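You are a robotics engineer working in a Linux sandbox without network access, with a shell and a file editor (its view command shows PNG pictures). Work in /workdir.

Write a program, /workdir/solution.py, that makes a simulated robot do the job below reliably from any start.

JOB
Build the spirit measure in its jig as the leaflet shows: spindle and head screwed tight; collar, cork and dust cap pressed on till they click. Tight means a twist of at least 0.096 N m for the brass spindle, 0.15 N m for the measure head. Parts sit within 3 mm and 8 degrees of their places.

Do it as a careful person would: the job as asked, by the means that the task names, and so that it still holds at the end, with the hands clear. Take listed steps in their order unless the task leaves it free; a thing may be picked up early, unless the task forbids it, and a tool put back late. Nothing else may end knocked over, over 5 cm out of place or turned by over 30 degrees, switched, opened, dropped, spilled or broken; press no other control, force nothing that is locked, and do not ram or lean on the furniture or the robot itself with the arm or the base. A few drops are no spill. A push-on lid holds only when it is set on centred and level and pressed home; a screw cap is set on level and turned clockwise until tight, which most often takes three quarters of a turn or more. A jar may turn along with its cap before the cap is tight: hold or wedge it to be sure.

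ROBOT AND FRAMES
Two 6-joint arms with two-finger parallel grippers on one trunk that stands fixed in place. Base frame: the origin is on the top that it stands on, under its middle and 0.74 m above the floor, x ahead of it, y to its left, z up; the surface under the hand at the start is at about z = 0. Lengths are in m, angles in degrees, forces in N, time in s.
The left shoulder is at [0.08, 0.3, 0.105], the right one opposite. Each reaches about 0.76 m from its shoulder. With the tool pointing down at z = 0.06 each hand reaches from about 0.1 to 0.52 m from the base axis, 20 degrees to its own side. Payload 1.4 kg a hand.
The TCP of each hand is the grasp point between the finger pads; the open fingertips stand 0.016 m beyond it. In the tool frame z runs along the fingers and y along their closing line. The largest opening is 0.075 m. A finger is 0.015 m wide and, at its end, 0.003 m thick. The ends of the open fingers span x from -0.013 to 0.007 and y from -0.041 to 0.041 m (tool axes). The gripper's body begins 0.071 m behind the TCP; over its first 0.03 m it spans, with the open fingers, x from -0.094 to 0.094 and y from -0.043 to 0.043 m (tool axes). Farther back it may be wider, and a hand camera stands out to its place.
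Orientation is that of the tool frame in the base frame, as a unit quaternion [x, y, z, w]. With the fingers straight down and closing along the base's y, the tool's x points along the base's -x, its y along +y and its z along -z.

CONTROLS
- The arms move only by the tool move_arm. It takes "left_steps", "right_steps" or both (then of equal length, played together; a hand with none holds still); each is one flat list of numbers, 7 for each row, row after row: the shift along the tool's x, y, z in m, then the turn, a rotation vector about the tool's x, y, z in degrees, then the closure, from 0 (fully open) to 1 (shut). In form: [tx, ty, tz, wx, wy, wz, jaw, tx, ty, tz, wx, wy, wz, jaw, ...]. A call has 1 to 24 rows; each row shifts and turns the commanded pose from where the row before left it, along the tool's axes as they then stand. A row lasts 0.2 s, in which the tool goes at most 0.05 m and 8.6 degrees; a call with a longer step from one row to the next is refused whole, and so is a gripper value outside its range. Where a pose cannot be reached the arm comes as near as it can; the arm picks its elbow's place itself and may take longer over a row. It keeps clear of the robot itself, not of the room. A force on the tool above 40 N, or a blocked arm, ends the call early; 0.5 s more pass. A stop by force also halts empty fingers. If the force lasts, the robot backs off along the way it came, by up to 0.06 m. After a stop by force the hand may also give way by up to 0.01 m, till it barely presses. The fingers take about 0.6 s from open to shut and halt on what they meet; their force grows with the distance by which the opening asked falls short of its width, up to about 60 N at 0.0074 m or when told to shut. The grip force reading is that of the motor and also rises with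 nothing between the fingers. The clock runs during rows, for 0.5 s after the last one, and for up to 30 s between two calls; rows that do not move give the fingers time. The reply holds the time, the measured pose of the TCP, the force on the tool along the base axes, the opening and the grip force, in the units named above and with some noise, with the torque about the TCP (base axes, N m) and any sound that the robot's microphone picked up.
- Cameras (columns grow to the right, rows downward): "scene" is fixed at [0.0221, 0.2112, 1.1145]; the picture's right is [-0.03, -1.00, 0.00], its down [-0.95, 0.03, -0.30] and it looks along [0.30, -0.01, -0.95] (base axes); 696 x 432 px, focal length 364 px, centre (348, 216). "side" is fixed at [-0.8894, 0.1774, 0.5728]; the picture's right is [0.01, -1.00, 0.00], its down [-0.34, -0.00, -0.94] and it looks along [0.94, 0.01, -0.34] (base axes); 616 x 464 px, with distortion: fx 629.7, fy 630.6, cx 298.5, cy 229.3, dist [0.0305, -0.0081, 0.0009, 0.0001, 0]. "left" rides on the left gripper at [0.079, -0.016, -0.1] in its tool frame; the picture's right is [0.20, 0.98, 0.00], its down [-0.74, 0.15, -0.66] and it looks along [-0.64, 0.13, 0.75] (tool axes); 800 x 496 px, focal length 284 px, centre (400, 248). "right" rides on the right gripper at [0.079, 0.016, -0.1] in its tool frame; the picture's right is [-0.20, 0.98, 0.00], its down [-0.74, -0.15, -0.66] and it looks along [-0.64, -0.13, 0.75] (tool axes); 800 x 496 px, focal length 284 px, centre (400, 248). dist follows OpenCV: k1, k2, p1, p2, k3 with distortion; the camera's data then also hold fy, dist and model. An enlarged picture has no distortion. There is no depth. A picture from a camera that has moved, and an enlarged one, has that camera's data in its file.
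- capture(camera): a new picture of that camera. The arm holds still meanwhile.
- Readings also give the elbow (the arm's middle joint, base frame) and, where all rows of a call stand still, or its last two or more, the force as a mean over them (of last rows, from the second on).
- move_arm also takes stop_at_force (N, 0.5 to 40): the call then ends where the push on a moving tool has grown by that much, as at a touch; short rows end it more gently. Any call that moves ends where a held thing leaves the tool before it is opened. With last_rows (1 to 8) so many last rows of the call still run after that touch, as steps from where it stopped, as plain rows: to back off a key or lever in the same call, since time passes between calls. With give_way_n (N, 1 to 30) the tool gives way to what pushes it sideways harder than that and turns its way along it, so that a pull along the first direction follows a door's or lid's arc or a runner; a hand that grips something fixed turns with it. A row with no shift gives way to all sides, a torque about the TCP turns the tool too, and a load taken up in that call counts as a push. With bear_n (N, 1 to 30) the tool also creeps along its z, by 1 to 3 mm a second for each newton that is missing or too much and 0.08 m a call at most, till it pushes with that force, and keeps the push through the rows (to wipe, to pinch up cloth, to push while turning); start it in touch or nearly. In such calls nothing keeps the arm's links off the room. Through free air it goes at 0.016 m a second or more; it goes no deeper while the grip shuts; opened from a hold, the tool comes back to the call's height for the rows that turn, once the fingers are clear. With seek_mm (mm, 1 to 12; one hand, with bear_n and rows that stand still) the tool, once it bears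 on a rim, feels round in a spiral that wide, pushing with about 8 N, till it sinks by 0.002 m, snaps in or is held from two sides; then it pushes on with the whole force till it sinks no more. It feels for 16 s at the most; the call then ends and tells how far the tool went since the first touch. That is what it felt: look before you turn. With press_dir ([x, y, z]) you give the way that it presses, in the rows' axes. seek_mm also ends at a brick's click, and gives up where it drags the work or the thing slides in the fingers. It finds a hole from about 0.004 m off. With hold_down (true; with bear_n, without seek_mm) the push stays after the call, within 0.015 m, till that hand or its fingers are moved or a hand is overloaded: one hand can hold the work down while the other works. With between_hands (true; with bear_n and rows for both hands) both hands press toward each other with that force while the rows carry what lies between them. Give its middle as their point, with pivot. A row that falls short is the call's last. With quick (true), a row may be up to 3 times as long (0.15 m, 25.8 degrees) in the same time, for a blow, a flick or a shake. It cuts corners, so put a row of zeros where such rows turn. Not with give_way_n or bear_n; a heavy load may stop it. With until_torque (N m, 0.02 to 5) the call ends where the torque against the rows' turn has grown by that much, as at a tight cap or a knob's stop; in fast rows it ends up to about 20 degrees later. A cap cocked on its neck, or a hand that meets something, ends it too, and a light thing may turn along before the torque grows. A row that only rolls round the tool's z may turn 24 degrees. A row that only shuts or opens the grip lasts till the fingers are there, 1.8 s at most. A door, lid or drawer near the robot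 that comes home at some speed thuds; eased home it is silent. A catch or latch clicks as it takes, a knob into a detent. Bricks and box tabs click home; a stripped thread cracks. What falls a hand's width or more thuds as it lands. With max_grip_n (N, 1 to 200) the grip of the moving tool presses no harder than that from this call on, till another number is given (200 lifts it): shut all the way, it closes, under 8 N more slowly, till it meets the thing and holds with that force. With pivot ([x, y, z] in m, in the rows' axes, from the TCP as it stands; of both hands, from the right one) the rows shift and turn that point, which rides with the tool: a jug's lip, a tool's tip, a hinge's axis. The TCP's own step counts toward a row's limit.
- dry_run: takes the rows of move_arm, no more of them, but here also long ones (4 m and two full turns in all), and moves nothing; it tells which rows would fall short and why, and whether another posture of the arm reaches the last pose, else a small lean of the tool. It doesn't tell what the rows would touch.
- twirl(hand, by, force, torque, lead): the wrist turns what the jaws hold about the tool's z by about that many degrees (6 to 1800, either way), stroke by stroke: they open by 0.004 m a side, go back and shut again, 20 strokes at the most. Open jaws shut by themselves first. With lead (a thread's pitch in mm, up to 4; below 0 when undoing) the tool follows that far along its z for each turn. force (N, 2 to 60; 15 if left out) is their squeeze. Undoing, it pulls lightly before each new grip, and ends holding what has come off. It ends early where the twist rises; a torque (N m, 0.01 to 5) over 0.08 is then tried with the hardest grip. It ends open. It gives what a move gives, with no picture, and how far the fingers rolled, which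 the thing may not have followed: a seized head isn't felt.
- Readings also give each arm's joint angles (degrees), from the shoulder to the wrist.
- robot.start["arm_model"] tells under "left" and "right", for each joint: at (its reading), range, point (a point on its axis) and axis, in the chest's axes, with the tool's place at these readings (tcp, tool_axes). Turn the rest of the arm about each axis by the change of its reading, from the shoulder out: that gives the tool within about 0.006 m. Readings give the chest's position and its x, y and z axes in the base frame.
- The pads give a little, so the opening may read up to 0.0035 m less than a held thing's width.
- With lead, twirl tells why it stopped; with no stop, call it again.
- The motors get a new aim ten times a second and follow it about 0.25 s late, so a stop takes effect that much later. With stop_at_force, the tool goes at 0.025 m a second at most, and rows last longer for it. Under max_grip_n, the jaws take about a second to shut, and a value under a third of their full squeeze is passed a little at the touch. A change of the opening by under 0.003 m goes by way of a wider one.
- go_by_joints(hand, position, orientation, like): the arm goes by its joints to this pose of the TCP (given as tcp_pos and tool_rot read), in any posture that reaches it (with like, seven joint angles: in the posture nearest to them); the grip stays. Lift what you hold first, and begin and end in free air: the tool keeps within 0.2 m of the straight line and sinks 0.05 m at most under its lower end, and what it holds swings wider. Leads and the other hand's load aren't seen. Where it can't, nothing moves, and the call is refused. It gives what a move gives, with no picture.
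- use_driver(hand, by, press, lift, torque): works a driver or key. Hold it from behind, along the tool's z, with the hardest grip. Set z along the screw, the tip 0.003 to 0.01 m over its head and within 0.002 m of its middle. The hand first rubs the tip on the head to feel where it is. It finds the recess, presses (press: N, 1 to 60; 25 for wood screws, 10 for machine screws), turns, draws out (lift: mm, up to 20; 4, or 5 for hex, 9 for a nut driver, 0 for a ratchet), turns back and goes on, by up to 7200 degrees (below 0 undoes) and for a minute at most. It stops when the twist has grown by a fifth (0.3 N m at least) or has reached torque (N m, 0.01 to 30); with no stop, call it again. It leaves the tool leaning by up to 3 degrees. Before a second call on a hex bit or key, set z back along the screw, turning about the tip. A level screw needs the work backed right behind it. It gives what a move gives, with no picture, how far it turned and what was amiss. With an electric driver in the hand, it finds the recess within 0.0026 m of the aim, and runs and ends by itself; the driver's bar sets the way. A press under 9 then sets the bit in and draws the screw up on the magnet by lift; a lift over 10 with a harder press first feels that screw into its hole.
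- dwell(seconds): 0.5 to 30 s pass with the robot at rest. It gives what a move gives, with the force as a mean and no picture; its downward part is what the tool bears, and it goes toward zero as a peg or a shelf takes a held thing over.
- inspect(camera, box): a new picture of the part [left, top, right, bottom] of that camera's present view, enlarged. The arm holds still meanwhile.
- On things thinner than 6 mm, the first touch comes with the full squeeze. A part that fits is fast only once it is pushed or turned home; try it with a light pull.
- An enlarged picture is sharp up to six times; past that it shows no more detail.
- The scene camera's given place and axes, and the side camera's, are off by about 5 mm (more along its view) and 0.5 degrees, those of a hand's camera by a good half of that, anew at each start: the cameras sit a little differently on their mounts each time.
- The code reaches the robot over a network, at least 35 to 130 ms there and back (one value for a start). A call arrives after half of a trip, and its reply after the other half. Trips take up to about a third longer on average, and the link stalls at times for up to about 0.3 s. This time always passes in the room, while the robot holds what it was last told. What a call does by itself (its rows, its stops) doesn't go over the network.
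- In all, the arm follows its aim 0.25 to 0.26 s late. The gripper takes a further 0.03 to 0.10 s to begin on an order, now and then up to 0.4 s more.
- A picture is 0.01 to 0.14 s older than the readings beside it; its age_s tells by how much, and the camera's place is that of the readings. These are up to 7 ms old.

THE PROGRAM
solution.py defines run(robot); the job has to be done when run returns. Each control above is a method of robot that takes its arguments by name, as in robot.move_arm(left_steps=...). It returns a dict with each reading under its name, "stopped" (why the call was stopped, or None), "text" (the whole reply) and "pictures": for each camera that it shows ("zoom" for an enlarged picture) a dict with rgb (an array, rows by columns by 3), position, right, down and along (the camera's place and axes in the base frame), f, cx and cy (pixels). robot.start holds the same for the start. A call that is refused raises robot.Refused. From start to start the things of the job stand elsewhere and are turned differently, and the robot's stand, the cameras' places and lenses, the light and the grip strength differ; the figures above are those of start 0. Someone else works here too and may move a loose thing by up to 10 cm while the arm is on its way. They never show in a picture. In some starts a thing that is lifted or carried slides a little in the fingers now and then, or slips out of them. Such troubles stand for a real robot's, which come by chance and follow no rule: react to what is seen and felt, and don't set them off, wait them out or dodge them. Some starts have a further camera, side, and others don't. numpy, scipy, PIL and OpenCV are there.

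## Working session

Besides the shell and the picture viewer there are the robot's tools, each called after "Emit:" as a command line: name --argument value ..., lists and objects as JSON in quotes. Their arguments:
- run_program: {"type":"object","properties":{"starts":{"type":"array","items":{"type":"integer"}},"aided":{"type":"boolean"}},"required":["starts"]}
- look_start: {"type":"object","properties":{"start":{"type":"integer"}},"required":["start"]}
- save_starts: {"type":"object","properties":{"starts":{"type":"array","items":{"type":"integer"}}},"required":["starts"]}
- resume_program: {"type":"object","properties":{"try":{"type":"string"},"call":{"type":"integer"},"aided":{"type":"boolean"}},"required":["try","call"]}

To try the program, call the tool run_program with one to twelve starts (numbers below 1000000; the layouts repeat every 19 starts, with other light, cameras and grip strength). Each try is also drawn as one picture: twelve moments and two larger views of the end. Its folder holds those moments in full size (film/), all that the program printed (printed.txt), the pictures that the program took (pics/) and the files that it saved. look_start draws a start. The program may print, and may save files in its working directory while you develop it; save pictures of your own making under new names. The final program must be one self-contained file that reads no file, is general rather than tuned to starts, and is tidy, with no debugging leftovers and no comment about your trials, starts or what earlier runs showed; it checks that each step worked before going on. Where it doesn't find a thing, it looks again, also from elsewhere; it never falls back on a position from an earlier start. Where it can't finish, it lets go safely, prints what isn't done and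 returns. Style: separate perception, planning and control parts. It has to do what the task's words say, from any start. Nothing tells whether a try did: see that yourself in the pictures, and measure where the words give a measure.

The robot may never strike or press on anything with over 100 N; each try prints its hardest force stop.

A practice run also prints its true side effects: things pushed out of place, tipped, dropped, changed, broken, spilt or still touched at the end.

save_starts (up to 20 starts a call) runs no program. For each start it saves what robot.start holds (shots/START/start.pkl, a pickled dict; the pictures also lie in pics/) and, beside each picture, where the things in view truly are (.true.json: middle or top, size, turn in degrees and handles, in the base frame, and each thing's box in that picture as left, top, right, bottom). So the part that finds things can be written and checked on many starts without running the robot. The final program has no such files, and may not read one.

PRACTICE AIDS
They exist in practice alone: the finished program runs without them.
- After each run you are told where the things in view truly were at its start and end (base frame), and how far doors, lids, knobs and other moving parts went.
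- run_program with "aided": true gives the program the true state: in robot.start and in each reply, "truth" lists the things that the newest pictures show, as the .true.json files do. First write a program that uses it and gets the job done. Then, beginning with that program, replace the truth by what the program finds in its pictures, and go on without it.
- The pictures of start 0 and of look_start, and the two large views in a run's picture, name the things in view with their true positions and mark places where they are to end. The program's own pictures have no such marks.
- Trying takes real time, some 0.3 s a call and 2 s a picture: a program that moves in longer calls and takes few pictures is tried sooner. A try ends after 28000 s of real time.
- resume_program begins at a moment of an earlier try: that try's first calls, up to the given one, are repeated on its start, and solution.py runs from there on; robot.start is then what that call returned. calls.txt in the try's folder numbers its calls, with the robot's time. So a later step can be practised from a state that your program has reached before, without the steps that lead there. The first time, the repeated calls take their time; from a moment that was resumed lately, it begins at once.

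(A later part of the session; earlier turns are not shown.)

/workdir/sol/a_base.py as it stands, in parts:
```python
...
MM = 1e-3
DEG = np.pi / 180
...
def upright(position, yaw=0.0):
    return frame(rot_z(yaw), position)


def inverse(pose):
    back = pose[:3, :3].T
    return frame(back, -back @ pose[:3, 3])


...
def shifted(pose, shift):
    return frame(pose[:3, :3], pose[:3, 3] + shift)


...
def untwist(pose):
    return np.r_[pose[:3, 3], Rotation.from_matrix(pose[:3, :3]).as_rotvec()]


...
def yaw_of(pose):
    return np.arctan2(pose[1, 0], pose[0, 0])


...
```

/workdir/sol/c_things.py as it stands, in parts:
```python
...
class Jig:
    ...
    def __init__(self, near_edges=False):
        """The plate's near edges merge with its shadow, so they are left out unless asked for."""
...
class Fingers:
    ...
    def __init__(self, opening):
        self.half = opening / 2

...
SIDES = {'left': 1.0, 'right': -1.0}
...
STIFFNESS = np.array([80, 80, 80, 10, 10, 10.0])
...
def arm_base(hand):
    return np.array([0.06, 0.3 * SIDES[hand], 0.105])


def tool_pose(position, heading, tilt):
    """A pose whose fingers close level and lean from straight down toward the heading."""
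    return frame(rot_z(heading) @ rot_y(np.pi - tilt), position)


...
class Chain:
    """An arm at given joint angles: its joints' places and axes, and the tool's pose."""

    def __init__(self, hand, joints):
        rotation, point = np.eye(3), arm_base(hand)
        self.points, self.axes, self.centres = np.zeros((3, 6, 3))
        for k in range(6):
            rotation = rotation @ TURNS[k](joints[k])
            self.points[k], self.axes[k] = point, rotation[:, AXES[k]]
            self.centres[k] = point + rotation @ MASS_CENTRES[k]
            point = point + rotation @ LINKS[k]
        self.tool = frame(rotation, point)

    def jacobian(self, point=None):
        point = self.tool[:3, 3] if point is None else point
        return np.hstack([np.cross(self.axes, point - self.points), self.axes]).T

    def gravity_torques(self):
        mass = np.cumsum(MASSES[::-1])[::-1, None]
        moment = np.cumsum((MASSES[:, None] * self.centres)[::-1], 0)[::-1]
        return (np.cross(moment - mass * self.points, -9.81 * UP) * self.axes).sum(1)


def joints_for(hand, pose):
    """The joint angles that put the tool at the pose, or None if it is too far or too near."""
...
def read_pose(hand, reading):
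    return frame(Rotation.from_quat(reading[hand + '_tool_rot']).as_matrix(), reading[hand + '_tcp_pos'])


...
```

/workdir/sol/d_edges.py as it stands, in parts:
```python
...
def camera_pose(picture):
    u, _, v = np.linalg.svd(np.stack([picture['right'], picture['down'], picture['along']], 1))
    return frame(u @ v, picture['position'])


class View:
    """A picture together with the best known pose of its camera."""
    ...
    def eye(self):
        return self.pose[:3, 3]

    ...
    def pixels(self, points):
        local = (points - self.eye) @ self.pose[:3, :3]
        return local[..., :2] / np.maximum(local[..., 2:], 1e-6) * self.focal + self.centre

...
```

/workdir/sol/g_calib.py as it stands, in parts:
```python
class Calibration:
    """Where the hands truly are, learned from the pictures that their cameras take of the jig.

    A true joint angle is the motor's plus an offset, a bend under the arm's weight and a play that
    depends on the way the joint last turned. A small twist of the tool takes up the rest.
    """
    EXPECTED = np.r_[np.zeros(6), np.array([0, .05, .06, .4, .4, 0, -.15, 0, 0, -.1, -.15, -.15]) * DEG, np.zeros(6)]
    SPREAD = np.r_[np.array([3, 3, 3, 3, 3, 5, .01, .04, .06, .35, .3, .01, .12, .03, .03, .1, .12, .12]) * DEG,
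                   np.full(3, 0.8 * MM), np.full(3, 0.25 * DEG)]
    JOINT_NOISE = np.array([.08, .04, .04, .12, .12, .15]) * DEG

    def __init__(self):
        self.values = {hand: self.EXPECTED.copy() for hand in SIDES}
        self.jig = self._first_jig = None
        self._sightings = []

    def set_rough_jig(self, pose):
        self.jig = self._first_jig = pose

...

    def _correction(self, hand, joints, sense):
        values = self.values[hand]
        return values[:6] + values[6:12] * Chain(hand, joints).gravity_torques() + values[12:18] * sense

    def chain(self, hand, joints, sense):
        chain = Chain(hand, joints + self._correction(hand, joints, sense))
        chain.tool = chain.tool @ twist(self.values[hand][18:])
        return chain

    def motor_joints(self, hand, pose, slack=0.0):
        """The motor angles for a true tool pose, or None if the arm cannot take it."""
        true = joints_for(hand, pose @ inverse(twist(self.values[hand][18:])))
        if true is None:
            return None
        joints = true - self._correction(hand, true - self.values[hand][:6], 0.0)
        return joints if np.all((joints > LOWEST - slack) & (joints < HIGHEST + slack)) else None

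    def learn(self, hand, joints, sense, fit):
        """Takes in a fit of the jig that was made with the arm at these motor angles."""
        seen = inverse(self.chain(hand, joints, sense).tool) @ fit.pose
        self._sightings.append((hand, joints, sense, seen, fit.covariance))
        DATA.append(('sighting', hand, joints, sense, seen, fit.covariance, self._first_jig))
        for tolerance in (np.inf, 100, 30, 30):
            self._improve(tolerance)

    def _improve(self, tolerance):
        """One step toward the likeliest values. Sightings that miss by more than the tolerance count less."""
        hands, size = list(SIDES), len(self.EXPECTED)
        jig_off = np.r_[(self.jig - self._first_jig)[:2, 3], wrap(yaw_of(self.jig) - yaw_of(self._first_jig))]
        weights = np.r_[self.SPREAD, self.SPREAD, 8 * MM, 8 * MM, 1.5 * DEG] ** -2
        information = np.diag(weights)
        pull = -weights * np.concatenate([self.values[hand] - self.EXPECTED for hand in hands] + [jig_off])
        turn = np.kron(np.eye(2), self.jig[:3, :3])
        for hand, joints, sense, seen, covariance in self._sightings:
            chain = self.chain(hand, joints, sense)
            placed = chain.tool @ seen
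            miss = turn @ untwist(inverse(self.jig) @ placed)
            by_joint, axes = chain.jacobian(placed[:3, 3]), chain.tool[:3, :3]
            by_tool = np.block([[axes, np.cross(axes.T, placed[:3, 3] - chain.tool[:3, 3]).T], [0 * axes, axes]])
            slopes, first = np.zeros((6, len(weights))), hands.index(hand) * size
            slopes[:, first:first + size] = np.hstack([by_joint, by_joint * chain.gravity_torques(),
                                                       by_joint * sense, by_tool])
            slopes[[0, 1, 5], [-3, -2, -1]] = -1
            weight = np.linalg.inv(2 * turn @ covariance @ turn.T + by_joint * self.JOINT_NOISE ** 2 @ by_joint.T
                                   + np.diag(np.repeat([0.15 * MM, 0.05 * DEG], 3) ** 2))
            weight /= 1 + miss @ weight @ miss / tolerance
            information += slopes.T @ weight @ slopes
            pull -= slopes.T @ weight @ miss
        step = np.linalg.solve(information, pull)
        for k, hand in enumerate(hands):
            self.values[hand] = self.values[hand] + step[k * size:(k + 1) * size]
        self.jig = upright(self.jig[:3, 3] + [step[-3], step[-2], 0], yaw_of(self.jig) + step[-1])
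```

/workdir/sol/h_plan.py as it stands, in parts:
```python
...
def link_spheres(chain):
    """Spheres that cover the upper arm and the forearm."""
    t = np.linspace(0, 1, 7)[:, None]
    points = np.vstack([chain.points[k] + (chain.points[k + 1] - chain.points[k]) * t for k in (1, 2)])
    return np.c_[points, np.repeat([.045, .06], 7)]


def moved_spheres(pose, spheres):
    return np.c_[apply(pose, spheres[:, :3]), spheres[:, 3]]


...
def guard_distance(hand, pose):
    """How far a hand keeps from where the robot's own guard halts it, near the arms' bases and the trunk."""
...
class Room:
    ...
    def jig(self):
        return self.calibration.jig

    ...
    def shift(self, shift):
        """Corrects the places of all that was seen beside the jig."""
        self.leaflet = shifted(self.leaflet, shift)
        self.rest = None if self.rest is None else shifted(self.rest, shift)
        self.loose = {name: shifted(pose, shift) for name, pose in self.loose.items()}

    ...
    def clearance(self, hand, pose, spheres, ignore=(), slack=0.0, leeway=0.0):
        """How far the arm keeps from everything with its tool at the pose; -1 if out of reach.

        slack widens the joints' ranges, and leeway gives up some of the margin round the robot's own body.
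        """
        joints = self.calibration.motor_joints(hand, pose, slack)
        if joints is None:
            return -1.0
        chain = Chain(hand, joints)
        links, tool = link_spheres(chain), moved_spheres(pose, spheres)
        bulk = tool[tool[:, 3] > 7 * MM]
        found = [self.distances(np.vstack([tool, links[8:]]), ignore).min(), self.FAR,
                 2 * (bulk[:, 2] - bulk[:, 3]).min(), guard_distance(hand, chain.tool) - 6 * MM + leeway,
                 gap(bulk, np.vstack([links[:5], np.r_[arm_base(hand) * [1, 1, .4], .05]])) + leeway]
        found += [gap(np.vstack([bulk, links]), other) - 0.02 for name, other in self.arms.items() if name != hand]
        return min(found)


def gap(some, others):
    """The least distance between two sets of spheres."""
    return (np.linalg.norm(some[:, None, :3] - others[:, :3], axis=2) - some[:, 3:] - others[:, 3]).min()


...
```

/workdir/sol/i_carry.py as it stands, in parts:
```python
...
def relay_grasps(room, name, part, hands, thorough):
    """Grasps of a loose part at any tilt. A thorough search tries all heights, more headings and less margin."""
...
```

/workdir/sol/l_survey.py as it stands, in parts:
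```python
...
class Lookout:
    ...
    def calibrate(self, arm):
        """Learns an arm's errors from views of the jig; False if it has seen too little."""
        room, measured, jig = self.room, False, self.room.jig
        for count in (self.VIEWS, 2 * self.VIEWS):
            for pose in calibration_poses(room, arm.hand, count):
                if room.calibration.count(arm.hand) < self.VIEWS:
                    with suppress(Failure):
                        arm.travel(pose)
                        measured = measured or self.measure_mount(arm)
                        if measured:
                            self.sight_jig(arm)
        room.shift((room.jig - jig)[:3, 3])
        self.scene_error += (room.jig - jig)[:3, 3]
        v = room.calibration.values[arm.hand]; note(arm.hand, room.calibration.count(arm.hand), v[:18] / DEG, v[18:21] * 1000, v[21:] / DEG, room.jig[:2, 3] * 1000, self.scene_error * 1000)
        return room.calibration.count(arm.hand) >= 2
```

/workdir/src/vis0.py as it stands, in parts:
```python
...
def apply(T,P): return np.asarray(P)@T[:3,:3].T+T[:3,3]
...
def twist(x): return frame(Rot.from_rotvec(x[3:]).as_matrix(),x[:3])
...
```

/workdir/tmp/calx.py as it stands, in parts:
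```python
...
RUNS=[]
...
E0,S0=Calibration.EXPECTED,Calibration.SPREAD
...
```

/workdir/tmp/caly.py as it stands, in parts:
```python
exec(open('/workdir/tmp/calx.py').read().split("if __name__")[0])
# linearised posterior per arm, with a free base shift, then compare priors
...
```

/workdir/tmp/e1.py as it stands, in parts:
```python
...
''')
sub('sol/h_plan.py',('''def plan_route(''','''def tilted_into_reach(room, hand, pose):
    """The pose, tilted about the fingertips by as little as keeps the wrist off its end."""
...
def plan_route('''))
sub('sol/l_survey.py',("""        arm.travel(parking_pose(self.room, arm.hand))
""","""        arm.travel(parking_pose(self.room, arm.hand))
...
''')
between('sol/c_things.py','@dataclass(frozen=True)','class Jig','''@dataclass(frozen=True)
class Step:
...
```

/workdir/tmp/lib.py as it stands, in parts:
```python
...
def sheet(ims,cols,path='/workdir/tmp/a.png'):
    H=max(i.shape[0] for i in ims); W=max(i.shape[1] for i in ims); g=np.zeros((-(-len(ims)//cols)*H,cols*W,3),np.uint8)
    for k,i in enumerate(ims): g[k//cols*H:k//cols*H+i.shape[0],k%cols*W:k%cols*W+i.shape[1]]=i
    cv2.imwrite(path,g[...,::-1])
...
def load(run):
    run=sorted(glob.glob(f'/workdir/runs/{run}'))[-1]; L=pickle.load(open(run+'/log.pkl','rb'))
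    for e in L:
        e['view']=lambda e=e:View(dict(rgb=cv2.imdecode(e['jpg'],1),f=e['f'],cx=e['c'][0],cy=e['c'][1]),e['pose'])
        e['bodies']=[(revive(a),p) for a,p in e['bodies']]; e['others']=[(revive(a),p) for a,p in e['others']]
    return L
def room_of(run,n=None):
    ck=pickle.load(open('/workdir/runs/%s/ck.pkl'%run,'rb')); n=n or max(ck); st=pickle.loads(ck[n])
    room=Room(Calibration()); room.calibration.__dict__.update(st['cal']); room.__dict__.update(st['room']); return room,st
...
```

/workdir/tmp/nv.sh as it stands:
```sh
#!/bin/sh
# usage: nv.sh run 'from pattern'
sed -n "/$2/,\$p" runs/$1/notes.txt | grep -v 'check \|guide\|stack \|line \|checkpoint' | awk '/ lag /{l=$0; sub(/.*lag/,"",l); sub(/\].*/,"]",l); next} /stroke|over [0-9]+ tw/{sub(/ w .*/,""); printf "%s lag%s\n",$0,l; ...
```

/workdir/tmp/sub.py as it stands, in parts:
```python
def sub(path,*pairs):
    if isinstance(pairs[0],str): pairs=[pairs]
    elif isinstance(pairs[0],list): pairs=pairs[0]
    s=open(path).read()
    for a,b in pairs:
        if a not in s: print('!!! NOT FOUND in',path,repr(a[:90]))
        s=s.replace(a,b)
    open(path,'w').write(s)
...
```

```bash
cd /workdir && cp -r sol tmp/sol_023 && cat tmp/sub.py && cat > tmp/edit.py <<'E'
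exec(open('/workdir/tmp/sub.py').read())
f='sol/g_calib.py'
sub(f,'''    depends on the way the joint last turned. A small twist of the tool takes up the rest.
    """
    EXPECTED = np.r_[np.zeros(6), np.array([0, .05, .06, .4, .4, 0, -.15, 0, 0, -.1, -.15, -.15]) * DEG, np.zeros(6)]
    SPREAD = np.r_[np.array([3, 3, 3, 3, 3, 5, .01, .04, .06, .35, .3, .01, .12, .03, .03, .1, .12, .12]) * DEG,
                   np.full(3, 0.8 * MM), np.full(3, 0.25 * DEG)]
''','''    depends on the way the joint last turned. A small twist of the tool and a shift of the whole arm
    take up the rest. The fingertips are taken to be read nearly right in the middle of the arm's range.
    """
    EXPECTED = np.r_[np.zeros(6), np.array([0, .04, .06, .3, .3, 0, -.1, 0, 0, -.08, -.1, -.1]) * DEG, np.zeros(9)]
    SPREAD = np.r_[np.array([1, .8, 1, 3, 3, 4, .01, .04, .06, .35, .3, .01, .12, .03, .03, .1, .12, .12]) * DEG,
                   np.full(3, 0.8 * MM), np.full(3, 0.25 * DEG), np.full(3, 3 * MM)]
    MIDDLE = Chain('left', joints_for('left', tool_pose([0.4, 0.3, 0.12], 0, 0))).jacobian()[:3]
''')
sub(f,'''    def _correction(''','''    def shift(self, hand):
        return self.values[hand][24:] - self.MIDDLE @ self.values[hand][:6]

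    def _correction(''')
sub(f,'''        chain = Chain(hand, joints + self._correction(hand, joints, sense))
        chain.tool = chain.tool @ twist(self.values[hand][18:])
''','''        chain = Chain(hand, joints + self._correction(hand, joints, sense), self.shift(hand))
        chain.tool = chain.tool @ twist(self.values[hand][18:24])
''')
sub(f,'''joints_for(hand, pose @ inverse(twist(self.values[hand][18:])))''','''joints_for(hand, shifted(pose, -self.shift(hand)) @ inverse(twist(self.values[hand][18:24])))''')
sub(f,'''            slopes[:, first:first + size] = np.hstack([by_joint, by_joint * chain.gravity_torques(),
                                                       by_joint * sense, by_tool])
''','''            by_shift = np.eye(6, 3)
            slopes[:, first:first + size] = np.hstack([by_joint - by_shift @ self.MIDDLE, by_joint * chain.gravity_torques(),
                                                       by_joint * sense, by_tool, by_shift])
''')
sub('sol/c_things.py','''    def __init__(self, hand, joints):
        rotation, point = np.eye(3), arm_base(hand)
''','''    def __init__(self, hand, joints, shift=0.0):
        rotation, point = np.eye(3), arm_base(hand) + shift
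''')
sub('sol/h_plan.py','''        chain = Chain(hand, joints)
        links, tool = link_spheres(chain), moved_spheres(pose, spheres)
''','''        shift = self.calibration.shift(hand)
        chain = Chain(hand, joints, shift)
        links, tool = link_spheres(chain), moved_spheres(pose, spheres)
''')
sub('sol/h_plan.py','''guard_distance(hand, chain.tool) - 6 * MM + leeway,
                 gap(bulk, np.vstack([links[:5], np.r_[arm_base(hand) * [1, 1, .4], .05]])) + leeway]''','''guard_distance(hand, shifted(chain.tool, -shift)) - 6 * MM + leeway,
                 gap(bulk, np.vstack([links[:5], np.r_[chain.points[0] * [1, 1, .4], .05]])) + leeway]''')
sub('sol/l_survey.py','v[18:21] * 1000, v[21:] / DEG,','v[18:21] * 1000, v[21:24] / DEG,')
E
python tmp/edit.py && cat > tmp/t1.py <<'E'
exec(open('/workdir/tmp/calx.py').read().split("E0,S0")[0])
DATA=[]
np.set_printoptions(precision=1)
errs=[]
for name,true,S in RUNS:
    c=Calibration(); c.set_rough_jig(S[0][6])
    for _,hand,j,s,seen,cov,_ in S:
        class F: pass
        F.pose=c.chain(hand,j,s).tool@seen; F.covariance=cov; c.learn(hand,j,s,F)
    r=np.array([untwist(inverse(c.jig)@c.chain(h,j,s).tool@seen) for _,h,j,s,seen,cov,_ in S])
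    errs.append((c.jig[:2,3]-true)*1000)
    print(name,errs[-1],'%.1f'%(yaw_of(c.jig)/DEG),'rms',np.sqrt((r**2).mean(0))*np.repeat([1000,1/DEG],3),[c.values[h][:6]/DEG for h in SIDES],[c.values[h][24:]*1000 for h in SIDES])
print(np.mean(errs,0),np.std(errs,0))
E
python tmp/t1.py | sed 's/array//g'
```

```text
def sub(path,*pairs):
    if isinstance(pairs[0],str): pairs=[pairs]
    elif isinstance(pairs[0],list): pairs=pairs[0]
    s=open(path).read()
    for a,b in pairs:
        if a not in s: print('!!! NOT FOUND in',path,repr(a[:90]))
        s=s.replace(a,b)
    open(path,'w').write(s)
def between(path,start,end,new):
    s=open(path).read(); a=s.index(start); b=s.index(end,a) if end else len(s)
    open(path,'w').write(s[:a]+new+s[b:])
020_start38 [0.6 0.6] 45.2 rms [0.7 0.6 0.8 0.2 0.1 0.2] [([-0.4, -0.3,  0.2, -1.1, -2.6,  2.2]), ([ 0. ,  0.1, -0.4,  2.3, -0.1, -3.2])] [([0.8, 1.1, 0.5]), ([ 0.5, -0.8,  0.2])]
020_start40 [-1.1 -1.2] 134.8 rms [0.9 1.  0.4 0.2 0.2 0.1] [([-0. ,  0.2,  0.3,  1. ,  0.3, -0.4]), ([0.2, 0.3, 0.4, 2.9, 2. , 0.8])] [([-0.2,  2.6,  1.9]), ([-0.2, -2.4,  0.2])]
020_start43 [-0.2 -0.2] 89.9 rms [0.4 0.7 0.5 0.1 0.1 0.1] [([ 0.9, -0. ,  0.1,  1.5,  3.1, -1.2]), ([-0.6, -0.9,  0.6,  1.4, -0.3,  0.1])] [([ 0.3, -0.5,  0.9]), ([ 1.3,  0.5, -2.1])]
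020_start45 [1.3 1.2] 135.0 rms [0.7 0.8 0.8 0.2 0.1 0.2] [([ 0.1, -0. ,  0.1,  3.7,  0.3,  1.5]), ([-0.1, -0.2,  0.7,  0.5,  0.1,  2.5])] [([-0.3,  0.4,  0. ]), ([0.3, 0.1, 1.7])]
020_start49 [-0.7 -0.2] 44.9 rms [0.6 0.5 0.5 0.1 0.1 0.2] [([ 0.5,  0.1,  0. , -0.5,  1.4,  2.1]), ([-0.2, -0.1, -0.2, -5.2, -0.2, -0.2])] [([0.5, 0.8, 0.7]), ([-0.3, -1.9, -0.8])]
020_start50 [ 0.5 -1.2] 135.0 rms [1.1 1.  0.6 0.3 0.3 0.2] [([ 0.8, -0.2,  0.4,  1.4,  2.2,  2.4]), ([-0.9,  0.2, -0.2, -0.8, -2.8,  3.6])] [([-0.5,  0.7,  2.2]), ([-0.8, -0.7,  0.3])]
021_start38 [0.5 0.5] 45.3 rms [0.9 0.7 0.7 0.2 0.1 0.2] [([-0.4, -0.3,  0.1, -1.1, -2.5,  2.2]), ([ 0.1,  0.1, -0.2,  2.2, -0.1, -3.2])] [([0.8, 1. , 0.7]), ([ 0.5, -0.6,  0.1])]
021_start39 [-0.5  0.9] 134.8 rms [0.5 0.6 0.6 0.2 0.1 0.1] [([ 0.2, -0.3, -0.1,  3.2,  1.7, -1.1]), ([ 0.2, -0.3,  0.2, -1.8,  1.8, -1.4])] [([ 0.4, -0.8,  0.2]), ([0.9, 0.6, 1. ])]
021_start41 [0.1 1.2] 90.0 rms [0.8 0.6 0.7 0.2 0.2 0.1] [([ 0.3, -0.3,  0.2, -2.6,  0.6, -0.9]), ([ 0. , -0.2, -0.2,  1.3,  0.3,  1. ])] [([0.8, 0.9, 1.1]), ([-0.9,  0.3,  1.5])]
021_start43 [ 0.1 -1. ] 89.9 rms [0.5 0.5 0.5 0.1 0.1 0.1] [([ 0.9,  0. ,  0.2,  1.4,  3.1, -1.2]), ([-0.5, -0.5,  0.1,  1.5, -0.3, -0. ])] [([ 0.5, -0.3,  0.7]), ([1.1, 0.3, 0.9])]
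021_start44 [-1.8  0.4] 135.0 rms [0.4 0.5 0.3 0.1 0.1 0.1] [([-0.4, -0.3,  0.2, -3.1, -1.8,  3.9]), ([ 0.5, -0.5,  0.4,  0. ,  1.7,  2.8])] [([0.3, 1.3, 2.3]), ([-0.2, -0.4,  1.6])]
021_start46 [0.5 0.2] 90.0 rms [0.7 0.5 0.5 0.2 0.2 0.1] [([-0.4, -0.1, -0.1,  1. , -1.8,  1.1]), ([-0.4,  0. , -0.8, -0.9, -1.4,  0.6])] [([-0.4,  0.6,  1.6]), ([ 1.3,  0.4, -0.4])]
021_start48 [-1.2 -0.5] 89.9 rms [0.6 0.5 0.6 0.2 0.1 0.1] [([-0.1, -0.5, -0.1, -1.6, -1.1, -0.5]), ([-0.6, -0.2, -0. ,  0.3, -1.6, -1.9])] [([-1.3,  0.8,  1.9]), ([-0. , -1.1,  0.9])]
021_start51 [ 0.8 -0.5] 90.0 rms [0.6 0.4 0.5 0.2 0.2 0.1] [([-0.1, -0.4,  0.2, -2. , -1. , -1.5]), ([ 0.2, -0.2, -0.1, -0.9,  1.1, -3. ])] [([0.7, 0.3, 1.9]), ([ 1. , -1. ,  0.1])]
021_start52 [-1.1 -0.7] 45.2 rms [0.8 0.5 0.6 0.1 0.1 0.2] [([-0.3,  0.1, -0.5, -3.3, -2.6, -0.2]), ([-0.4, -0.3,  0.2, -1. , -1.8,  2.7])] [([-0.2,  1.1,  0.2]), ([ 0.3, -1.8,  1.4])]
021_start53 [0.1 0.6] -0.1 rms [0.7 0.5 0.6 0.2 0.1 0.2] [([-0.4, -0.2,  0.1, -1. , -1.1, -2.1]), ([ 0.4, -0.2, -0.8, -2.8,  1.5, -1.6])] [([-0.5,  0.2,  0.6]), ([-0.3,  0.6,  0.2])]
023_start54 [-0.9  1.1] 90.0 rms [0.5 0.5 0.4 0.1 0.1 0.1] [([-0.1, -0.4, -0.3, -3.5, -0.9, -0.4]), ([ 0.1, -0.1, -0.2,  2.4, -0.1,  1.3])] [([-0.3, -0.3,  1.5]), ([ 0.2, -0.9,  0.2])]
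023_start55 [0.1 1.6] 45.1 rms [0.6 0.5 0.4 0.2 0.2 0.1] [([-0.5,  0.1,  0.3,  0.1, -1.9, -3.1]), ([ 0.7, -0.2, -0.1,  1.8,  1.8, -1. ])] [([-0.4,  1.2,  0.5]), ([-0.4, -1. ,  1.1])]
023_start56 [-0.  -0.6] 45.1 rms [0.5 0.6 0.6 0.3 0.2 0.2] [([-0.1,  0. , -0.3, -2.4, -1. , -0.3]), ([-0.2,  0.2,  0.1, -2.8,  0.1, -1.8])] [([0.3, 0.8, 0.4]), ([ 0. , -0.5,  0.5])]
023_start57 [1.1 0.2] 45.2 rms [0.8 0.6 0.7 0.2 0.1 0.2] [([-0.4, -0.2,  0.1, -1.2, -2.5,  2.1]), ([ 0.1,  0.2,  0.1,  2.2, -0. , -3.1])] [([0.3, 1.1, 0.7]), ([ 0.3, -0.3, -0.4])]
023_start60 [ 0.5 -0.5] 90.1 rms [0.7 0.4 0.7 0.2 0.2 0.1] [([ 0.3, -0.2,  0.2, -2.7,  0.4, -0.8]), ([ 0.1, -0.2, -0. ,  1.3,  0.3,  1. ])] [([ 0.4, -0.2,  1.1]), ([ 0.1, -0.3,  1. ])]
023_start61 [0.9 0.9] 89.9 rms [0.8 0.6 0.9 0.3 0.2 0.1] [([ 0.6,  0.1, -0.3,  0.6,  1.5, -1. ]), ([-0.4, -0. ,  0.3,  0.5, -0.5,  4.6])] [([ 0.3,  0.6, -0.6]), ([-0.4,  0.7,  0.9])]
023_start62 [-1.5 -0.1] 89.7 rms [0.5 0.5 0.4 0.1 0.1 0.1] [([ 0.8,  0.1,  0.1,  1.2,  3. , -1.1]), ([-0.5, -0.4, -0.1,  1.6, -0.4,  0.2])] [([0.1, 0.8, 0.8]), ([-0.5, -0.7,  1. ])]
023_start71 [-0.4 -0.2] 45.2 rms [0.8 0.7 0.6 0.1 0.2 0.2] [([-0.4,  0. , -0.2, -3.5, -2.6, -0.5]), ([-0.4, -0.2,  0.3, -1. , -1.9,  2.7])] [([-0.4,  1.1,  0.3]), ([ 0.4, -1.4,  0.8])]
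023_start72 [ 0.3 -0.1] 0.0 rms [0.6 0.5 0.5 0.1 0.1 0.2] [([-0.2, -0.1, -0.2, -0.8, -1.1, -2.2]), ([ 0.4, -0.4, -0.7, -2.7,  1.5, -1.8])] [([-0.3, -0.1, -0.5]), ([-0.2, -1.6,  0.5])]
[-0.1  0.1] [0.8 0.8]
```

```bash
cd /workdir && cat > tmp/t1.py <<'E'
exec(open('/workdir/tmp/calx.py').read().split("E0,S0")[0])
DATA=[]
np.set_printoptions(precision=1)
room,st=room_of('023_start72',461)
name,true,S=[r for r in RUNS if r[0]=='023_start72'][0]
old=room.calibration
c=Calibration(); c.set_rough_jig(S[0][6])
for _,hand,j,s,seen,cov,_ in S:
    class F: pass
    F.pose=c.chain(hand,j,s).tool@seen; F.covariance=cov; c.learn(hand,j,s,F)
print(c.shift('right')*1000)
a=st['arms']['right'][0]; j,s=a['joints'],a['sense']
old.values={h:np.r_[v,old.MIDDLE@v[:6]] for h,v in old.values.items()}
rel=inverse(old.chain('right',j,s).tool)@room.loose['measure head']
part=c.chain('right',j,s).tool@rel; print(part[:3,3]*1000)
room.calibration=c; name='measure head'
for p in (upright(part[:3,3]*[1,1,0]),upright([.78,-.159,0])):
  print([(round(g.tilt/DEG),round(g.grip*1000,1),(room.calibration.motor_joints('right',g.pose)/DEG).round(0)[1:4].tolist(),(room.calibration.motor_joints('right',g.hover)/DEG).round(0)[1:4].tolist()) for g in relay_grasps(room,name,p,['right'],True)[:4]])
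E
python tmp/t1.py | sed 's/np.float64//g'
```

```text
[-14.4   1.7  -2.4]
[ 784.7 -161.7    0.4]
[]
[(70, (55.5), [73.0, 28.0, 12.0], [60.0, 46.0, 7.0]), (70, (51.5), [73.0, 29.0, 11.0], [60.0, 47.0, 6.0])]
```

```bash
cd /workdir && tmp/nv.sh 023_start55 '===== green' | head -32 | cut -c1-150; tmp/nv.sh 023_start57 '===== return' | head -62 | cut -c1-150; cat > tmp/t1.py <<'E'
exec(open('/workdir/tmp/lib.py').read())
for n in (15,11,14):
  s=pickle.load(open(f'shots/{n}/start.pkl','rb'))
  for hand in SIDES:
    q, side = np.radians(s[hand + '_joint angles']), SIDES[hand]
    joints = np.array([-side * q[0], q[1], q[3], q[4], -side * (q[5] - np.pi / 2), -side * q[6]])
    print((Chain(hand,joints).tool-read_pose(hand,s))[:3,3]*1000)
E
python tmp/t1.py
```

```text
  601 ===== green seal
  601 grasp left 20.00 13.28 
[117]   607 seen: green 0.19/1 
[118]   607 locate green seal 0.70 [-0.97  0.01  0.27] z 11.30
[119]   607 locate green seal 0.74 [-0.07 -0.02  0.08] z 11.38
  610 reach [ 11.87   1.59 -47.41]
[120]   612 locate green seal 0.70 [-1.58  2.89  0.47] z 11.85
  612 reach [2.68 4.14 5.3 ]
  613 reach [ 0.84 -0.19  4.11]
  614 reach [0.95 0.24 4.16]
  616 reach [1.47 0.1  4.74]
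  617 reach [-2.54  0.31 -2.73]
  618 reach [1.74 0.48 3.8 ]
  619 reach [-2.09 -0.34 -5.82]
  620 FAILURE green seal the fingers do not get to the green seal
  620    true green seal [0.012, 0.017] yaw -124.00 tilt 0 [0.579, 0.427]
  624 SHORT [-0.16  1.2  -2.04  1.71 -0.06  0.07]
[121]   624 seen: green 0.30/-1 
  624 grasp left 20.00 43.72 
[122]   628 seen: green 0.23/0 
[123]   628 locate green seal 0.80 [-0.16 -0.03 -0.14] z 11.51
[124]   628 locate green seal 0.79 [ 0.08 -0.    0.  ] z 11.51
  628 reach [ 18.18   1.54 -62.43]
[125]   631 locate green seal 0.75 [ 0.26 -2.6   0.28] z 11.79
  631 reach [-1.42 -2.74 -1.14]
  633 reach [ 1.74 -0.64  3.29]
  634 reach [ 2.7  -1.49  5.96]
  635 reach [ 0.38 -0.66 -2.28]
  636 reach [-1.02 -0.58 -1.7 ]
  639 shut green seal 37.70 16.20
[126]   641 held green seal 0.97 [ 5.66  0.13 19.93] [0.65 0.13 0.52] [-19.92  -0.5 ]
  656 dip h 97.44 off [0.16 0.41] lean 1.11 w 37.70 [-5.6, 2.1, -0.3]
  141 ===== return spring
  141 grasp left 40.00 10.75 relay
[34]   148 seen: spring 0.38/13, housing 0.32/15 
[35]   148 locate return spring 0.62 [-1.06 -0.03  0.6 ] z 0.40
[36]   148 locate return spring 0.70 [ 0.32 -0.06 -0.17] z 0.23
  151 SHORT [ 0.14 -0.37  2.07 -0.92  0.31  0.4 ]
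  151 reach [ -2.     0.85 -71.36]
[37]   154 locate return spring 0.22 [-0.23 -0.04  0.19] z 0.42
  154 FAILURE return spring the return spring is no longer there
  154    true return spring [0.0, 0.018] yaw -123.00 tilt 0 [0.662, 0.418]
[38]   158 seen: spring 0.43/-14, housing 0.30/13 
  158 grasp left 46.00 -20.03 relay
[39]   164 seen: spring 0.44/1, green 0.48/11 
[40]   164 locate return spring 0.66 [-1.01  0.41  0.43] z 0.32
[41]   164 locate return spring 0.74 [ 1.22 -0.03 -0.37] z -0.05
  164 reach [ -0.92   0.15 -65.12]
[42]   169 locate return spring 0.63 [ 0.13 -0.62 -0.04] z -0.09
  169 reach [-1.33 -0.87  1.42]
  172 shut return spring 18.00 17.60
[43]   174 held return spring 0.69 [ 9.37  0.03 16.94] [0.09 0.03 0.1 ] [-41.39   0.04]
  183 lower 3.45 1.58
  184 lower 1.58 1.60
  188 grasp left 10.00 19.89 
[44]   192 seen: spring 0.48/2, spindle 0.62/4, red 0.25/7, green 0.27/4 
[45]   192 locate return spring 0.79 [-0.45 -0.55 -0.1 ] z -0.24
[46]   192 locate return spring 0.81 [0.1  0.15 0.04] z -0.20
  192 reach [  0.68   0.84 -63.9 ]
[47]   196 locate return spring 0.72 [-0.07  0.22 -0.64] z -0.83
  196 reach [-0.68  0.43 -0.1 ]
  198 shut return spring 18.20 17.90
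[48]   201 held return spring 0.84 [ 3.1   0.13 20.85] [0.19 0.13 0.06] [-10.     0.06]
  215 dip h 50.81 off [ 0.18 -0.67] lean 2.21 w 18.20 [-6.6, 1.3, -1.2]
  215 seen h 50.89 off [ 0.61 -0.32] lean 2.28 w 18.20 [-6.6, 1.3, -1.2]
  218 lower h 33.32 off [-0.87  0.16] lean 0.22 w 18.20 [1.3, -0.6, 0.2]
[53]   221 seat return spring 0.75 [ 0.42  0.31 34.23] [0.41 0.33]
  221    true return spring [0.034, 0.052] yaw -125.00 tilt 0 [0.399, 0.167]
  221 ===== chrome housing
  221 grasp left 46.00 18.20 relay
[54]   228 seen: housing 0.18/17 
[55]   228 locate chrome housing 0.52 [ 11.41 -10.61   0.82] z 0.64
[56]   228 locate chrome housing 0.64 [-0.05  0.01  0.14] z 0.78
  232 reach [ 27.38  -0.49 -63.65]
[57]   234 locate chrome housing 0.42 [-0.77  1.77  0.22] z 1.00
  234 reach [-3.16  1.99 -5.61]
  236 reach [ -2.83   0.9  -10.27]
[58]   237 locate chrome housing 0.71 [-0.86  0.49 -0.21] z 0.79
  237 reach [-0.98  1.57  2.63]
  239 reach [0.33 0.91 2.7 ]
  240 reach [-3.14 -0.25 -4.65]
  241 reach [1.61 0.64 4.27]
  243 reach [0.81 0.24 4.77]
  244 FAILURE chrome housing the fingers do not get to the chrome housing
  244    true chrome housing [0.0, 0.021] yaw -85.00 tilt 0 [0.685, 0.509]
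[59]   248 seen: housing 0.16/-18 
[60]   257 seen: housing 0.51/15, spindle 0.50/4, red 0.80/0, tube 0.59/0, green 0.71/0, head 0.56/0, collar 0.73/6, cork 0.66/0, cap 0.83/0 
  257 grasp left 46.00 3.20 relay
[61]   270 seen: housing 0.16/18 
[62]   270 locate chrome housing 0.55 [11.16 -8.78  1.14] z 0.96
[63]   270 locate chrome housing 0.69 [-0.01  0.01  0.12] z 1.08
  270 grasp left 52.00 2.18 relay
[64]   275 seen:  
[65]   275 locate chrome housing 0.59 [-0.34  0.52  0.01] z 1.09
[-0.23 -0.13 -0.11]
[-0.05  0.12 -0.11]
[-0.28 -0.13 -0.38]
[-0.11 -0.    0.25]
[0.07 0.11 0.22]
[ 0.08  0.15 -0.17]
```

```bash
cd /workdir && cat > tmp/t1.py <<'E'
exec(open('/workdir/tmp/lib.py').read())
np.set_printoptions(precision=2)
for run,a,b in (('023_start55',611,640),('023_start57',233,245)):
  D=pickle.load(open(f'runs/{run}/data.pkl','rb')); t=0
  for d in D:
    if d[0]=='call': t=d[1]; j=d[4]
    if d[0]=='nudge' and a<t<b: print(round(t),(j/DEG).round(0),d[2]/DEG,d[3]/DEG,Chain(d[1],j).gravity_torques()[1:4])
  print()
# all nudges: response by joint
import collections
rows=[]
for f in sorted(glob.glob('runs/02[0-3]_*/data.pkl')):
  try: D=pickle.load(open(f,'rb'))
  except Exception: continue
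  for d in D:
    if d[0]=='call': j=d[4]
    if d[0]=='nudge': rows.append(np.r_[d[2]/DEG,d[3]/DEG,Chain(d[1],j).gravity_torques()])
R=np.array(rows); print(len(R))
for k in range(6):
  for sg in (-1,1):
    for lo,hi in ((.06,.15),(.15,.3),(.3,.6),(.6,5)):
      m=(R[:,k]*sg>lo)&(R[:,k]*sg<=hi)
      if m.sum()>3: print(k,sg,lo,m.sum(),'want %.2f got %.2f sd %.2f'%(R[m,k].mean(),R[m,6+k].mean(),(R[m,6+k]-R[m,k]).std()),end=' | ')
    print()
E
python tmp/t1.py
```

```text
613 [14. 56. 43. 60.  1.  3.] [ 0.   -0.56  0.   -0.42 -1.3   0.  ] [ 0.01 -0.12  0.04 -0.47 -1.34 -0.09] [12.77  5.93  0.65]
614 [14. 56. 43. 60.  1.  3.] [ 0.   -0.46  0.   -0.02  0.06  0.  ] [-0.04 -0.03  0.06 -0.03  0.01 -0.02] [12.77  5.93  0.65]
616 [14. 56. 43. 60.  1.  3.] [ 0.   -0.46  0.   -0.04 -0.08  0.  ] [ 0.01 -0.01  0.12  0.   -0.    0.01] [12.77  5.93  0.64]
617 [14. 56. 43. 60.  1.  3.] [ 0.   -0.52  0.   -0.14 -0.03  0.  ] [-0.1  -0.39 -0.74 -0.06 -0.05 -0.  ] [12.76  5.95  0.68]
618 [14. 57. 42. 61.  1.  3.] [ 0.    0.27  0.    0.54 -0.09  0.  ] [-0.05  0.93 -0.49  1.21 -0.01 -0.01] [12.79  5.91  0.63]
619 [14. 56. 42. 61.  1.  3.] [ 0.   -0.41  0.   -0.3  -0.15  0.  ] [ 0.02 -1.15  0.2  -0.79 -0.2   0.01] [12.74  5.95  0.68]
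620 [14. 56. 42. 61.  1.  3.] [0.   0.63 0.   0.32 0.11 0.  ] [-0.03  0.41  0.05  0.35  0.09 -0.01] [12.75  5.93  0.66]
633 [ 14.  59.  38.  65.  -7. -26.] [ 0.    0.11  0.   -0.07  0.96  0.  ] [-0.04 -0.19  1.24 -0.75  0.95 -0.1 ] [12.85  5.83  0.58]
634 [ 14.  59.  39.  65.  -7. -26.] [ 0.   -0.35  0.   -0.28 -0.11  0.  ] [-0.01  0.02  0.52 -0.19 -0.09 -0.01] [12.85  5.83  0.57]
635 [ 14.  58.  39.  64.  -7. -26.] [ 0.   -0.64  0.   -0.45 -0.04  0.  ] [ 0.05 -1.14  0.45 -0.55  0.   -0.03] [12.79  5.86  0.61]
636 [ 14.  58.  40.  64.  -7. -26.] [ 0.    0.28  0.   -0.24  0.12  0.  ] [ 0.1   0.03  0.12 -0.4   0.1   0.04] [12.8   5.87  0.61]

236 [19. 70. 26. 39.  1. -3.] [ 0.    0.32  0.    0.74 -0.62  0.  ] [-0.11  0.67 -2.47  1.94 -0.78 -0.03] [14.28  6.57  1.34]
239 [19. 69. 30. 37.  2. -3.] [ 0.   -0.33  0.    0.51 -0.56  0.  ] [-0.03 -0.2   0.22  0.4  -0.48  0.01] [14.26  6.59  1.31]
240 [19. 69. 28. 37.  1. -3.] [ 0.   -0.25  0.    0.03 -0.29  0.  ] [-0.06  0.28 -1.62  0.38 -0.5   0.02] [14.28  6.59  1.34]
241 [19. 70. 28. 39.  1. -3.] [0.   0.23 0.   0.76 0.18 0.  ] [-0.07  0.78 -0.51  1.4   0.28 -0.  ] [14.28  6.56  1.3 ]
243 [19. 70. 29. 38.  1. -3.] [ 0.   -0.32  0.   -0.4  -0.27  0.  ] [-0.03 -0.3   0.82 -1.07 -0.38 -0.04] [14.29  6.58  1.31]
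244 [19. 70. 29. 37.  1. -3.] [ 0.   -0.42  0.   -0.02 -0.08  0.  ] [ 0.01 -0.36  0.32 -0.2   0.01 -0.01] [14.28  6.58  1.32]

1252
0 -1 0.15 8 want -0.24 got -0.34 sd 0.06 | 0 -1 0.3 10 want -0.42 got -0.68 sd 0.17 | 0 -1 0.6 12 want -0.81 got -1.12 sd 0.15 | 
0 1 0.15 4 want 0.23 got 0.39 sd 0.05 | 0 1 0.3 9 want 0.48 got 0.78 sd 0.17 | 
1 -1 0.06 63 want -0.11 got -0.11 sd 0.15 | 1 -1 0.15 80 want -0.22 got -0.18 sd 0.19 | 1 -1 0.3 70 want -0.39 got -0.33 sd 0.25 | 1 -1 0.6 128 want -1.38 got -1.37 sd 0.22 | 
1 1 0.06 38 want 0.12 got 0.08 sd 0.13 | 1 1 0.15 115 want 0.23 got 0.22 sd 0.23 | 1 1 0.3 96 want 0.39 got 0.36 sd 0.23 | 1 1 0.6 13 want 0.77 got 0.78 sd 0.16 | 

2 1 0.6 121 want 1.54 got 1.70 sd 0.24 | 
3 -1 0.06 137 want -0.11 got -0.11 sd 0.13 | 3 -1 0.15 197 want -0.22 got -0.21 sd 0.18 | 3 -1 0.3 151 want -0.42 got -0.42 sd 0.19 | 3 -1 0.6 151 want -1.10 got -1.12 sd 0.18 | 
3 1 0.06 64 want 0.11 got 0.11 sd 0.13 | 3 1 0.15 179 want 0.22 got 0.23 sd 0.20 | 3 1 0.3 180 want 0.41 got 0.46 sd 0.21 | 3 1 0.6 47 want 0.74 got 0.92 sd 0.31 | 
4 -1 0.06 184 want -0.10 got -0.10 sd 0.08 | 4 -1 0.15 202 want -0.22 got -0.22 sd 0.10 | 4 -1 0.3 133 want -0.41 got -0.43 sd 0.11 | 4 -1 0.6 43 want -0.80 got -0.87 sd 0.12 | 
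4 1 0.06 125 want 0.10 got 0.15 sd 0.08 | 4 1 0.15 150 want 0.21 got 0.26 sd 0.12 | 4 1 0.3 110 want 0.42 got 0.50 sd 0.10 | 4 1 0.6 79 want 0.79 got 0.92 sd 0.13 | 
5 -1 0.06 11 want -0.10 got -0.28 sd 0.13 | 5 -1 0.15 23 want -0.22 got -0.44 sd 0.15 | 5 -1 0.3 42 want -0.42 got -0.68 sd 0.18 | 5 -1 0.6 14 want -0.87 got -1.16 sd 0.19 | 
5 1 0.06 10 want 0.10 got 0.23 sd 0.11 | 5 1 0.15 22 want 0.22 got 0.30 sd 0.16 | 5 1 0.3 30 want 0.43 got 0.65 sd 0.16 | 5 1 0.6 12 want 0.71 got 1.08 sd 0.10 | 
```

```bash
cd /workdir && cat > tmp/t1.py <<'E'
exec(open('/workdir/tmp/lib.py').read())
np.set_printoptions(precision=2)
for run,a,b in (('023_start55',604,640),('023_start57',226,245),('023_start72',705,780)):
  D=pickle.load(open(f'runs/{run}/data.pkl','rb')); t=0
  for d in D:
    if d[0]=='call' and a<d[1]<b:
        _,t,hand,cmd,j,F,T,o=d; tau=Chain(hand,j).jacobian().T@np.r_[F,T]
        print(round(t),(j/DEG)[1:4],'cmd-j',((cmd-j)/DEG)[1:4],'from force',(-tau/STIFFNESS/DEG)[1:4], 'F',F)
  print()
E
python tmp/t1.py
```

```text
606 [51.15 39.17 68.99] cmd-j [ 0.22 -0.77  0.52] from force [-0.59 -0.87 -6.27] F [-4.1, -1.0, -1.5]
610 [59.08 26.18 75.79] cmd-j [-1.61  0.69 -0.83] from force [0.04 0.56 6.96] F [5.2, 1.3, 0.0]
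612 [56.47 43.4  60.52] cmd-j [-0.16 -1.54  0.35] from force [-0.45 -0.43 -2.14] F [-1.3, -0.4, -1.0]
613 [56.42 43.23 60.24] cmd-j [-0.77 -0.27  0.06] from force [0.44 0.74 5.48] F [3.9, 0.1, 0.6]
614 [56.39 43.29 60.21] cmd-j [-0.76 -0.29  0.04] from force [ -1.4   -1.73 -10.55] F [-7.2, -1.5, -2.8]
616 [56.38 43.41 60.21] cmd-j [-0.78 -0.35  0.01] from force [ 0.85  1.88 15.  ] F [10.9, 2.0, 0.8]
617 [55.99 42.67 60.16] cmd-j [-0.46  0.51 -0.07] from force [ -1.81  -2.09 -12.18] F [-8.0, -2.7, -3.9]
618 [56.92 42.18 61.37] cmd-j [-0.99  0.26 -0.67] from force [-0.34  0.05  2.25] F [1.9, 1.1, -1.1]
619 [55.77 42.37 60.58] cmd-j [ 0.41 -0.43  0.5 ] from force [1.24 1.48 8.79] F [6.2, 0.6, 2.7]
620 [56.18 42.42 60.93] cmd-j [-0.11 -0.28 -0.02] from force [ 0.78  1.48 11.3 ] F [7.8, 2.9, 1.1]
622 [56.14 42.48 60.9 ] cmd-j [-0.29 -0.29  0.04] from force [0.65 1.1  7.93] F [5.6, 1.6, 1.1]
624 [54.78 33.82 67.93] cmd-j [ 0.87 -2.27  1.72] from force [ -1.64  -2.17 -15.52] F [-10.8, -2.1, -4.3]
627 [56.12 28.7  76.59] cmd-j [0.01 0.36 0.16] from force [ -1.59  -1.96 -14.38] F [-9.9, -1.8, -4.4]
631 [58.72 37.71 65.69] cmd-j [ 0.23 -1.08  0.37] from force [ 1.13  1.65 11.89] F [8.5, 1.2, 2.0]
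633 [58.7  38.49 65.2 ] cmd-j [ 0.04 -1.49  0.73] from force [ -1.81  -2.07 -12.62] F [-8.7, -2.0, -3.8]
634 [58.72 39.01 65.01] cmd-j [-0.64 -0.77 -0.04] from force [ 1.42  2.58 20.31] F [14.4, 3.5, 1.8]
635 [57.58 39.46 64.46] cmd-j [ 0.24 -0.7   0.15] from force [ -1.38  -1.97 -13.85] F [-9.5, -2.4, -2.5]
636 [57.6  39.58 64.07] cmd-j [-0.01 -0.37  0.21] from force [ -1.76  -2.46 -16.94] F [-11.7, -3.2, -3.3]
639 [57.62 39.5  64.09] cmd-j [-0.03 -0.29  0.18] from force [-0.09 -0.3  -2.87] F [-2.1, 0.4, 0.1]

227 [52.92 45.62 35.91] cmd-j [ 0.17 -0.33  0.19] from force [-0.75 -1.24 -8.58] F [-6.1, -1.7, -1.5]
232 [56.5  39.39 39.37] cmd-j [ 0.24 -0.83  0.12] from force [-0.52 -0.51 -2.79] F [-1.2, -1.3, -1.1]
234 [68.76 29.41 36.38] cmd-j [-0.13  0.34 -0.14] from force [ -1.46  -1.92 -14.26] F [-11.1, -3.3, -1.9]
236 [69.78 26.2  38.62] cmd-j [-0.55  2.22 -1.21] from force [-0.51 -0.9  -8.24] F [-6.3, -2.0, -0.2]
237 [69.06 29.97 36.29] cmd-j [-0.59  0.05 -0.23] from force [-1.4  -1.39 -8.5 ] F [-5.3, -2.6, -2.3]
239 [69.11 29.81 36.8 ] cmd-j [-0.34 -0.45  0.08] from force [ -1.1   -1.4  -10.17] F [-8.0, -1.8, -1.4]
240 [69.39 28.19 37.19] cmd-j [-0.73  1.39 -0.41] from force [ -0.95  -1.32 -10.2 ] F [-8.4, -2.5, -1.2]
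241 [70.17 27.68 38.58] cmd-j [-0.76  0.29 -0.67] from force [-0.8  -0.58 -2.5 ] F [-0.9, -0.4, -1.6]
243 [69.88 28.5  37.51] cmd-j [-0.23 -1.05  0.64] from force [ 0.04 -0.04 -0.67] F [-0.8, 0.4, 0.2]
244 [69.51 28.82 37.32] cmd-j [-0.26 -0.54  0.17] from force [0.32 0.8  7.5 ] F [6.7, 2.0, -0.1]

707 [26.69 83.91 26.82] cmd-j [ 30.44 -33.4  -22.15] from force [ -1.13  -2.82 -16.61] F [-10.7, 4.0, -2.8]
711 [57.3  51.29  3.91] cmd-j [-0.16 -0.78  0.76] from force [-0.61 -0.69 -3.33] F [-2.9, 0.3, -1.3]
724 [72.07 25.31 18.24] cmd-j [-2.8   1.54 -2.01] from force [-0.7  -0.04  2.96] F [6.3, 0.8, -1.6]
737 [55.6  51.61  3.51] cmd-j [ 2.29 -2.89  2.21] from force [ -0.92  -2.56 -15.55] F [-18.4, -3.6, -2.3]
747 [60.6  46.21  7.11] cmd-j [-0.7  -0.28 -0.57] from force [ -1.77  -2.   -10.42] F [-8.2, -2.1, -3.4]
761 [70.61 25.91 17.51] cmd-j [-2.13  2.43 -2.05] from force [0.41 0.95 8.58] F [10.1, 1.9, 0.6]
774 [56.16 50.38  4.01] cmd-j [ 1.79 -1.83  1.76] from force [ -0.97  -2.6  -15.87] F [-19.0, -3.3, -2.5]
778 [55.89 51.3   3.91] cmd-j [ 0.13 -1.67  0.82] from force [-0.98 -1.37 -7.35] F [-6.8, -0.4, -2.1]
```

```bash
cd /workdir && ls runs/023_start57 runs/023_start57/film 2>/dev/null | head -30; ls shots/15 shots/15/pics; cat > tmp/t1.py <<'E'
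exec(open('/workdir/tmp/lib.py').read())
ims=[]
for n in (0,5,13,16):
    s=pickle.load(open(f'shots/{n}/start.pkl','rb'))
    if 'side' not in s['pictures']: continue
    p=s['pictures']['side']; v=View(p,camera_pose(p))
    for hand in SIDES:
        T=read_pose(hand,s); c=v.pixels(apply(T,np.array([[0,0,-.07]])))[0].astype(int)
        im=np.pad(np.asarray(p['rgb']),((200,200),(200,200),(0,0)))[c[1]+200-70:c[1]+200+70,c[0]+200-70:c[0]+200+70]
        im=cv2.resize(im,None,fx=3,fy=3,interpolation=cv2.INTER_CUBIC); ims.append(im)
sheet(ims,4)
E
python tmp/t1.py
```

```text
runs/023_start57:
calls.txt
ck.pkl
data.pkl
film.png
notes.txt
printed.txt
solution.py
shots/15:
pics
start.pkl

shots/15/pics:
000_left.json
000_left.png
000_left.true.json
000_right.json
000_right.png
000_right.true.json
000_scene.json
000_scene.png
000_scene.true.json
000_side.json
000_side.png
000_side.true.json
```

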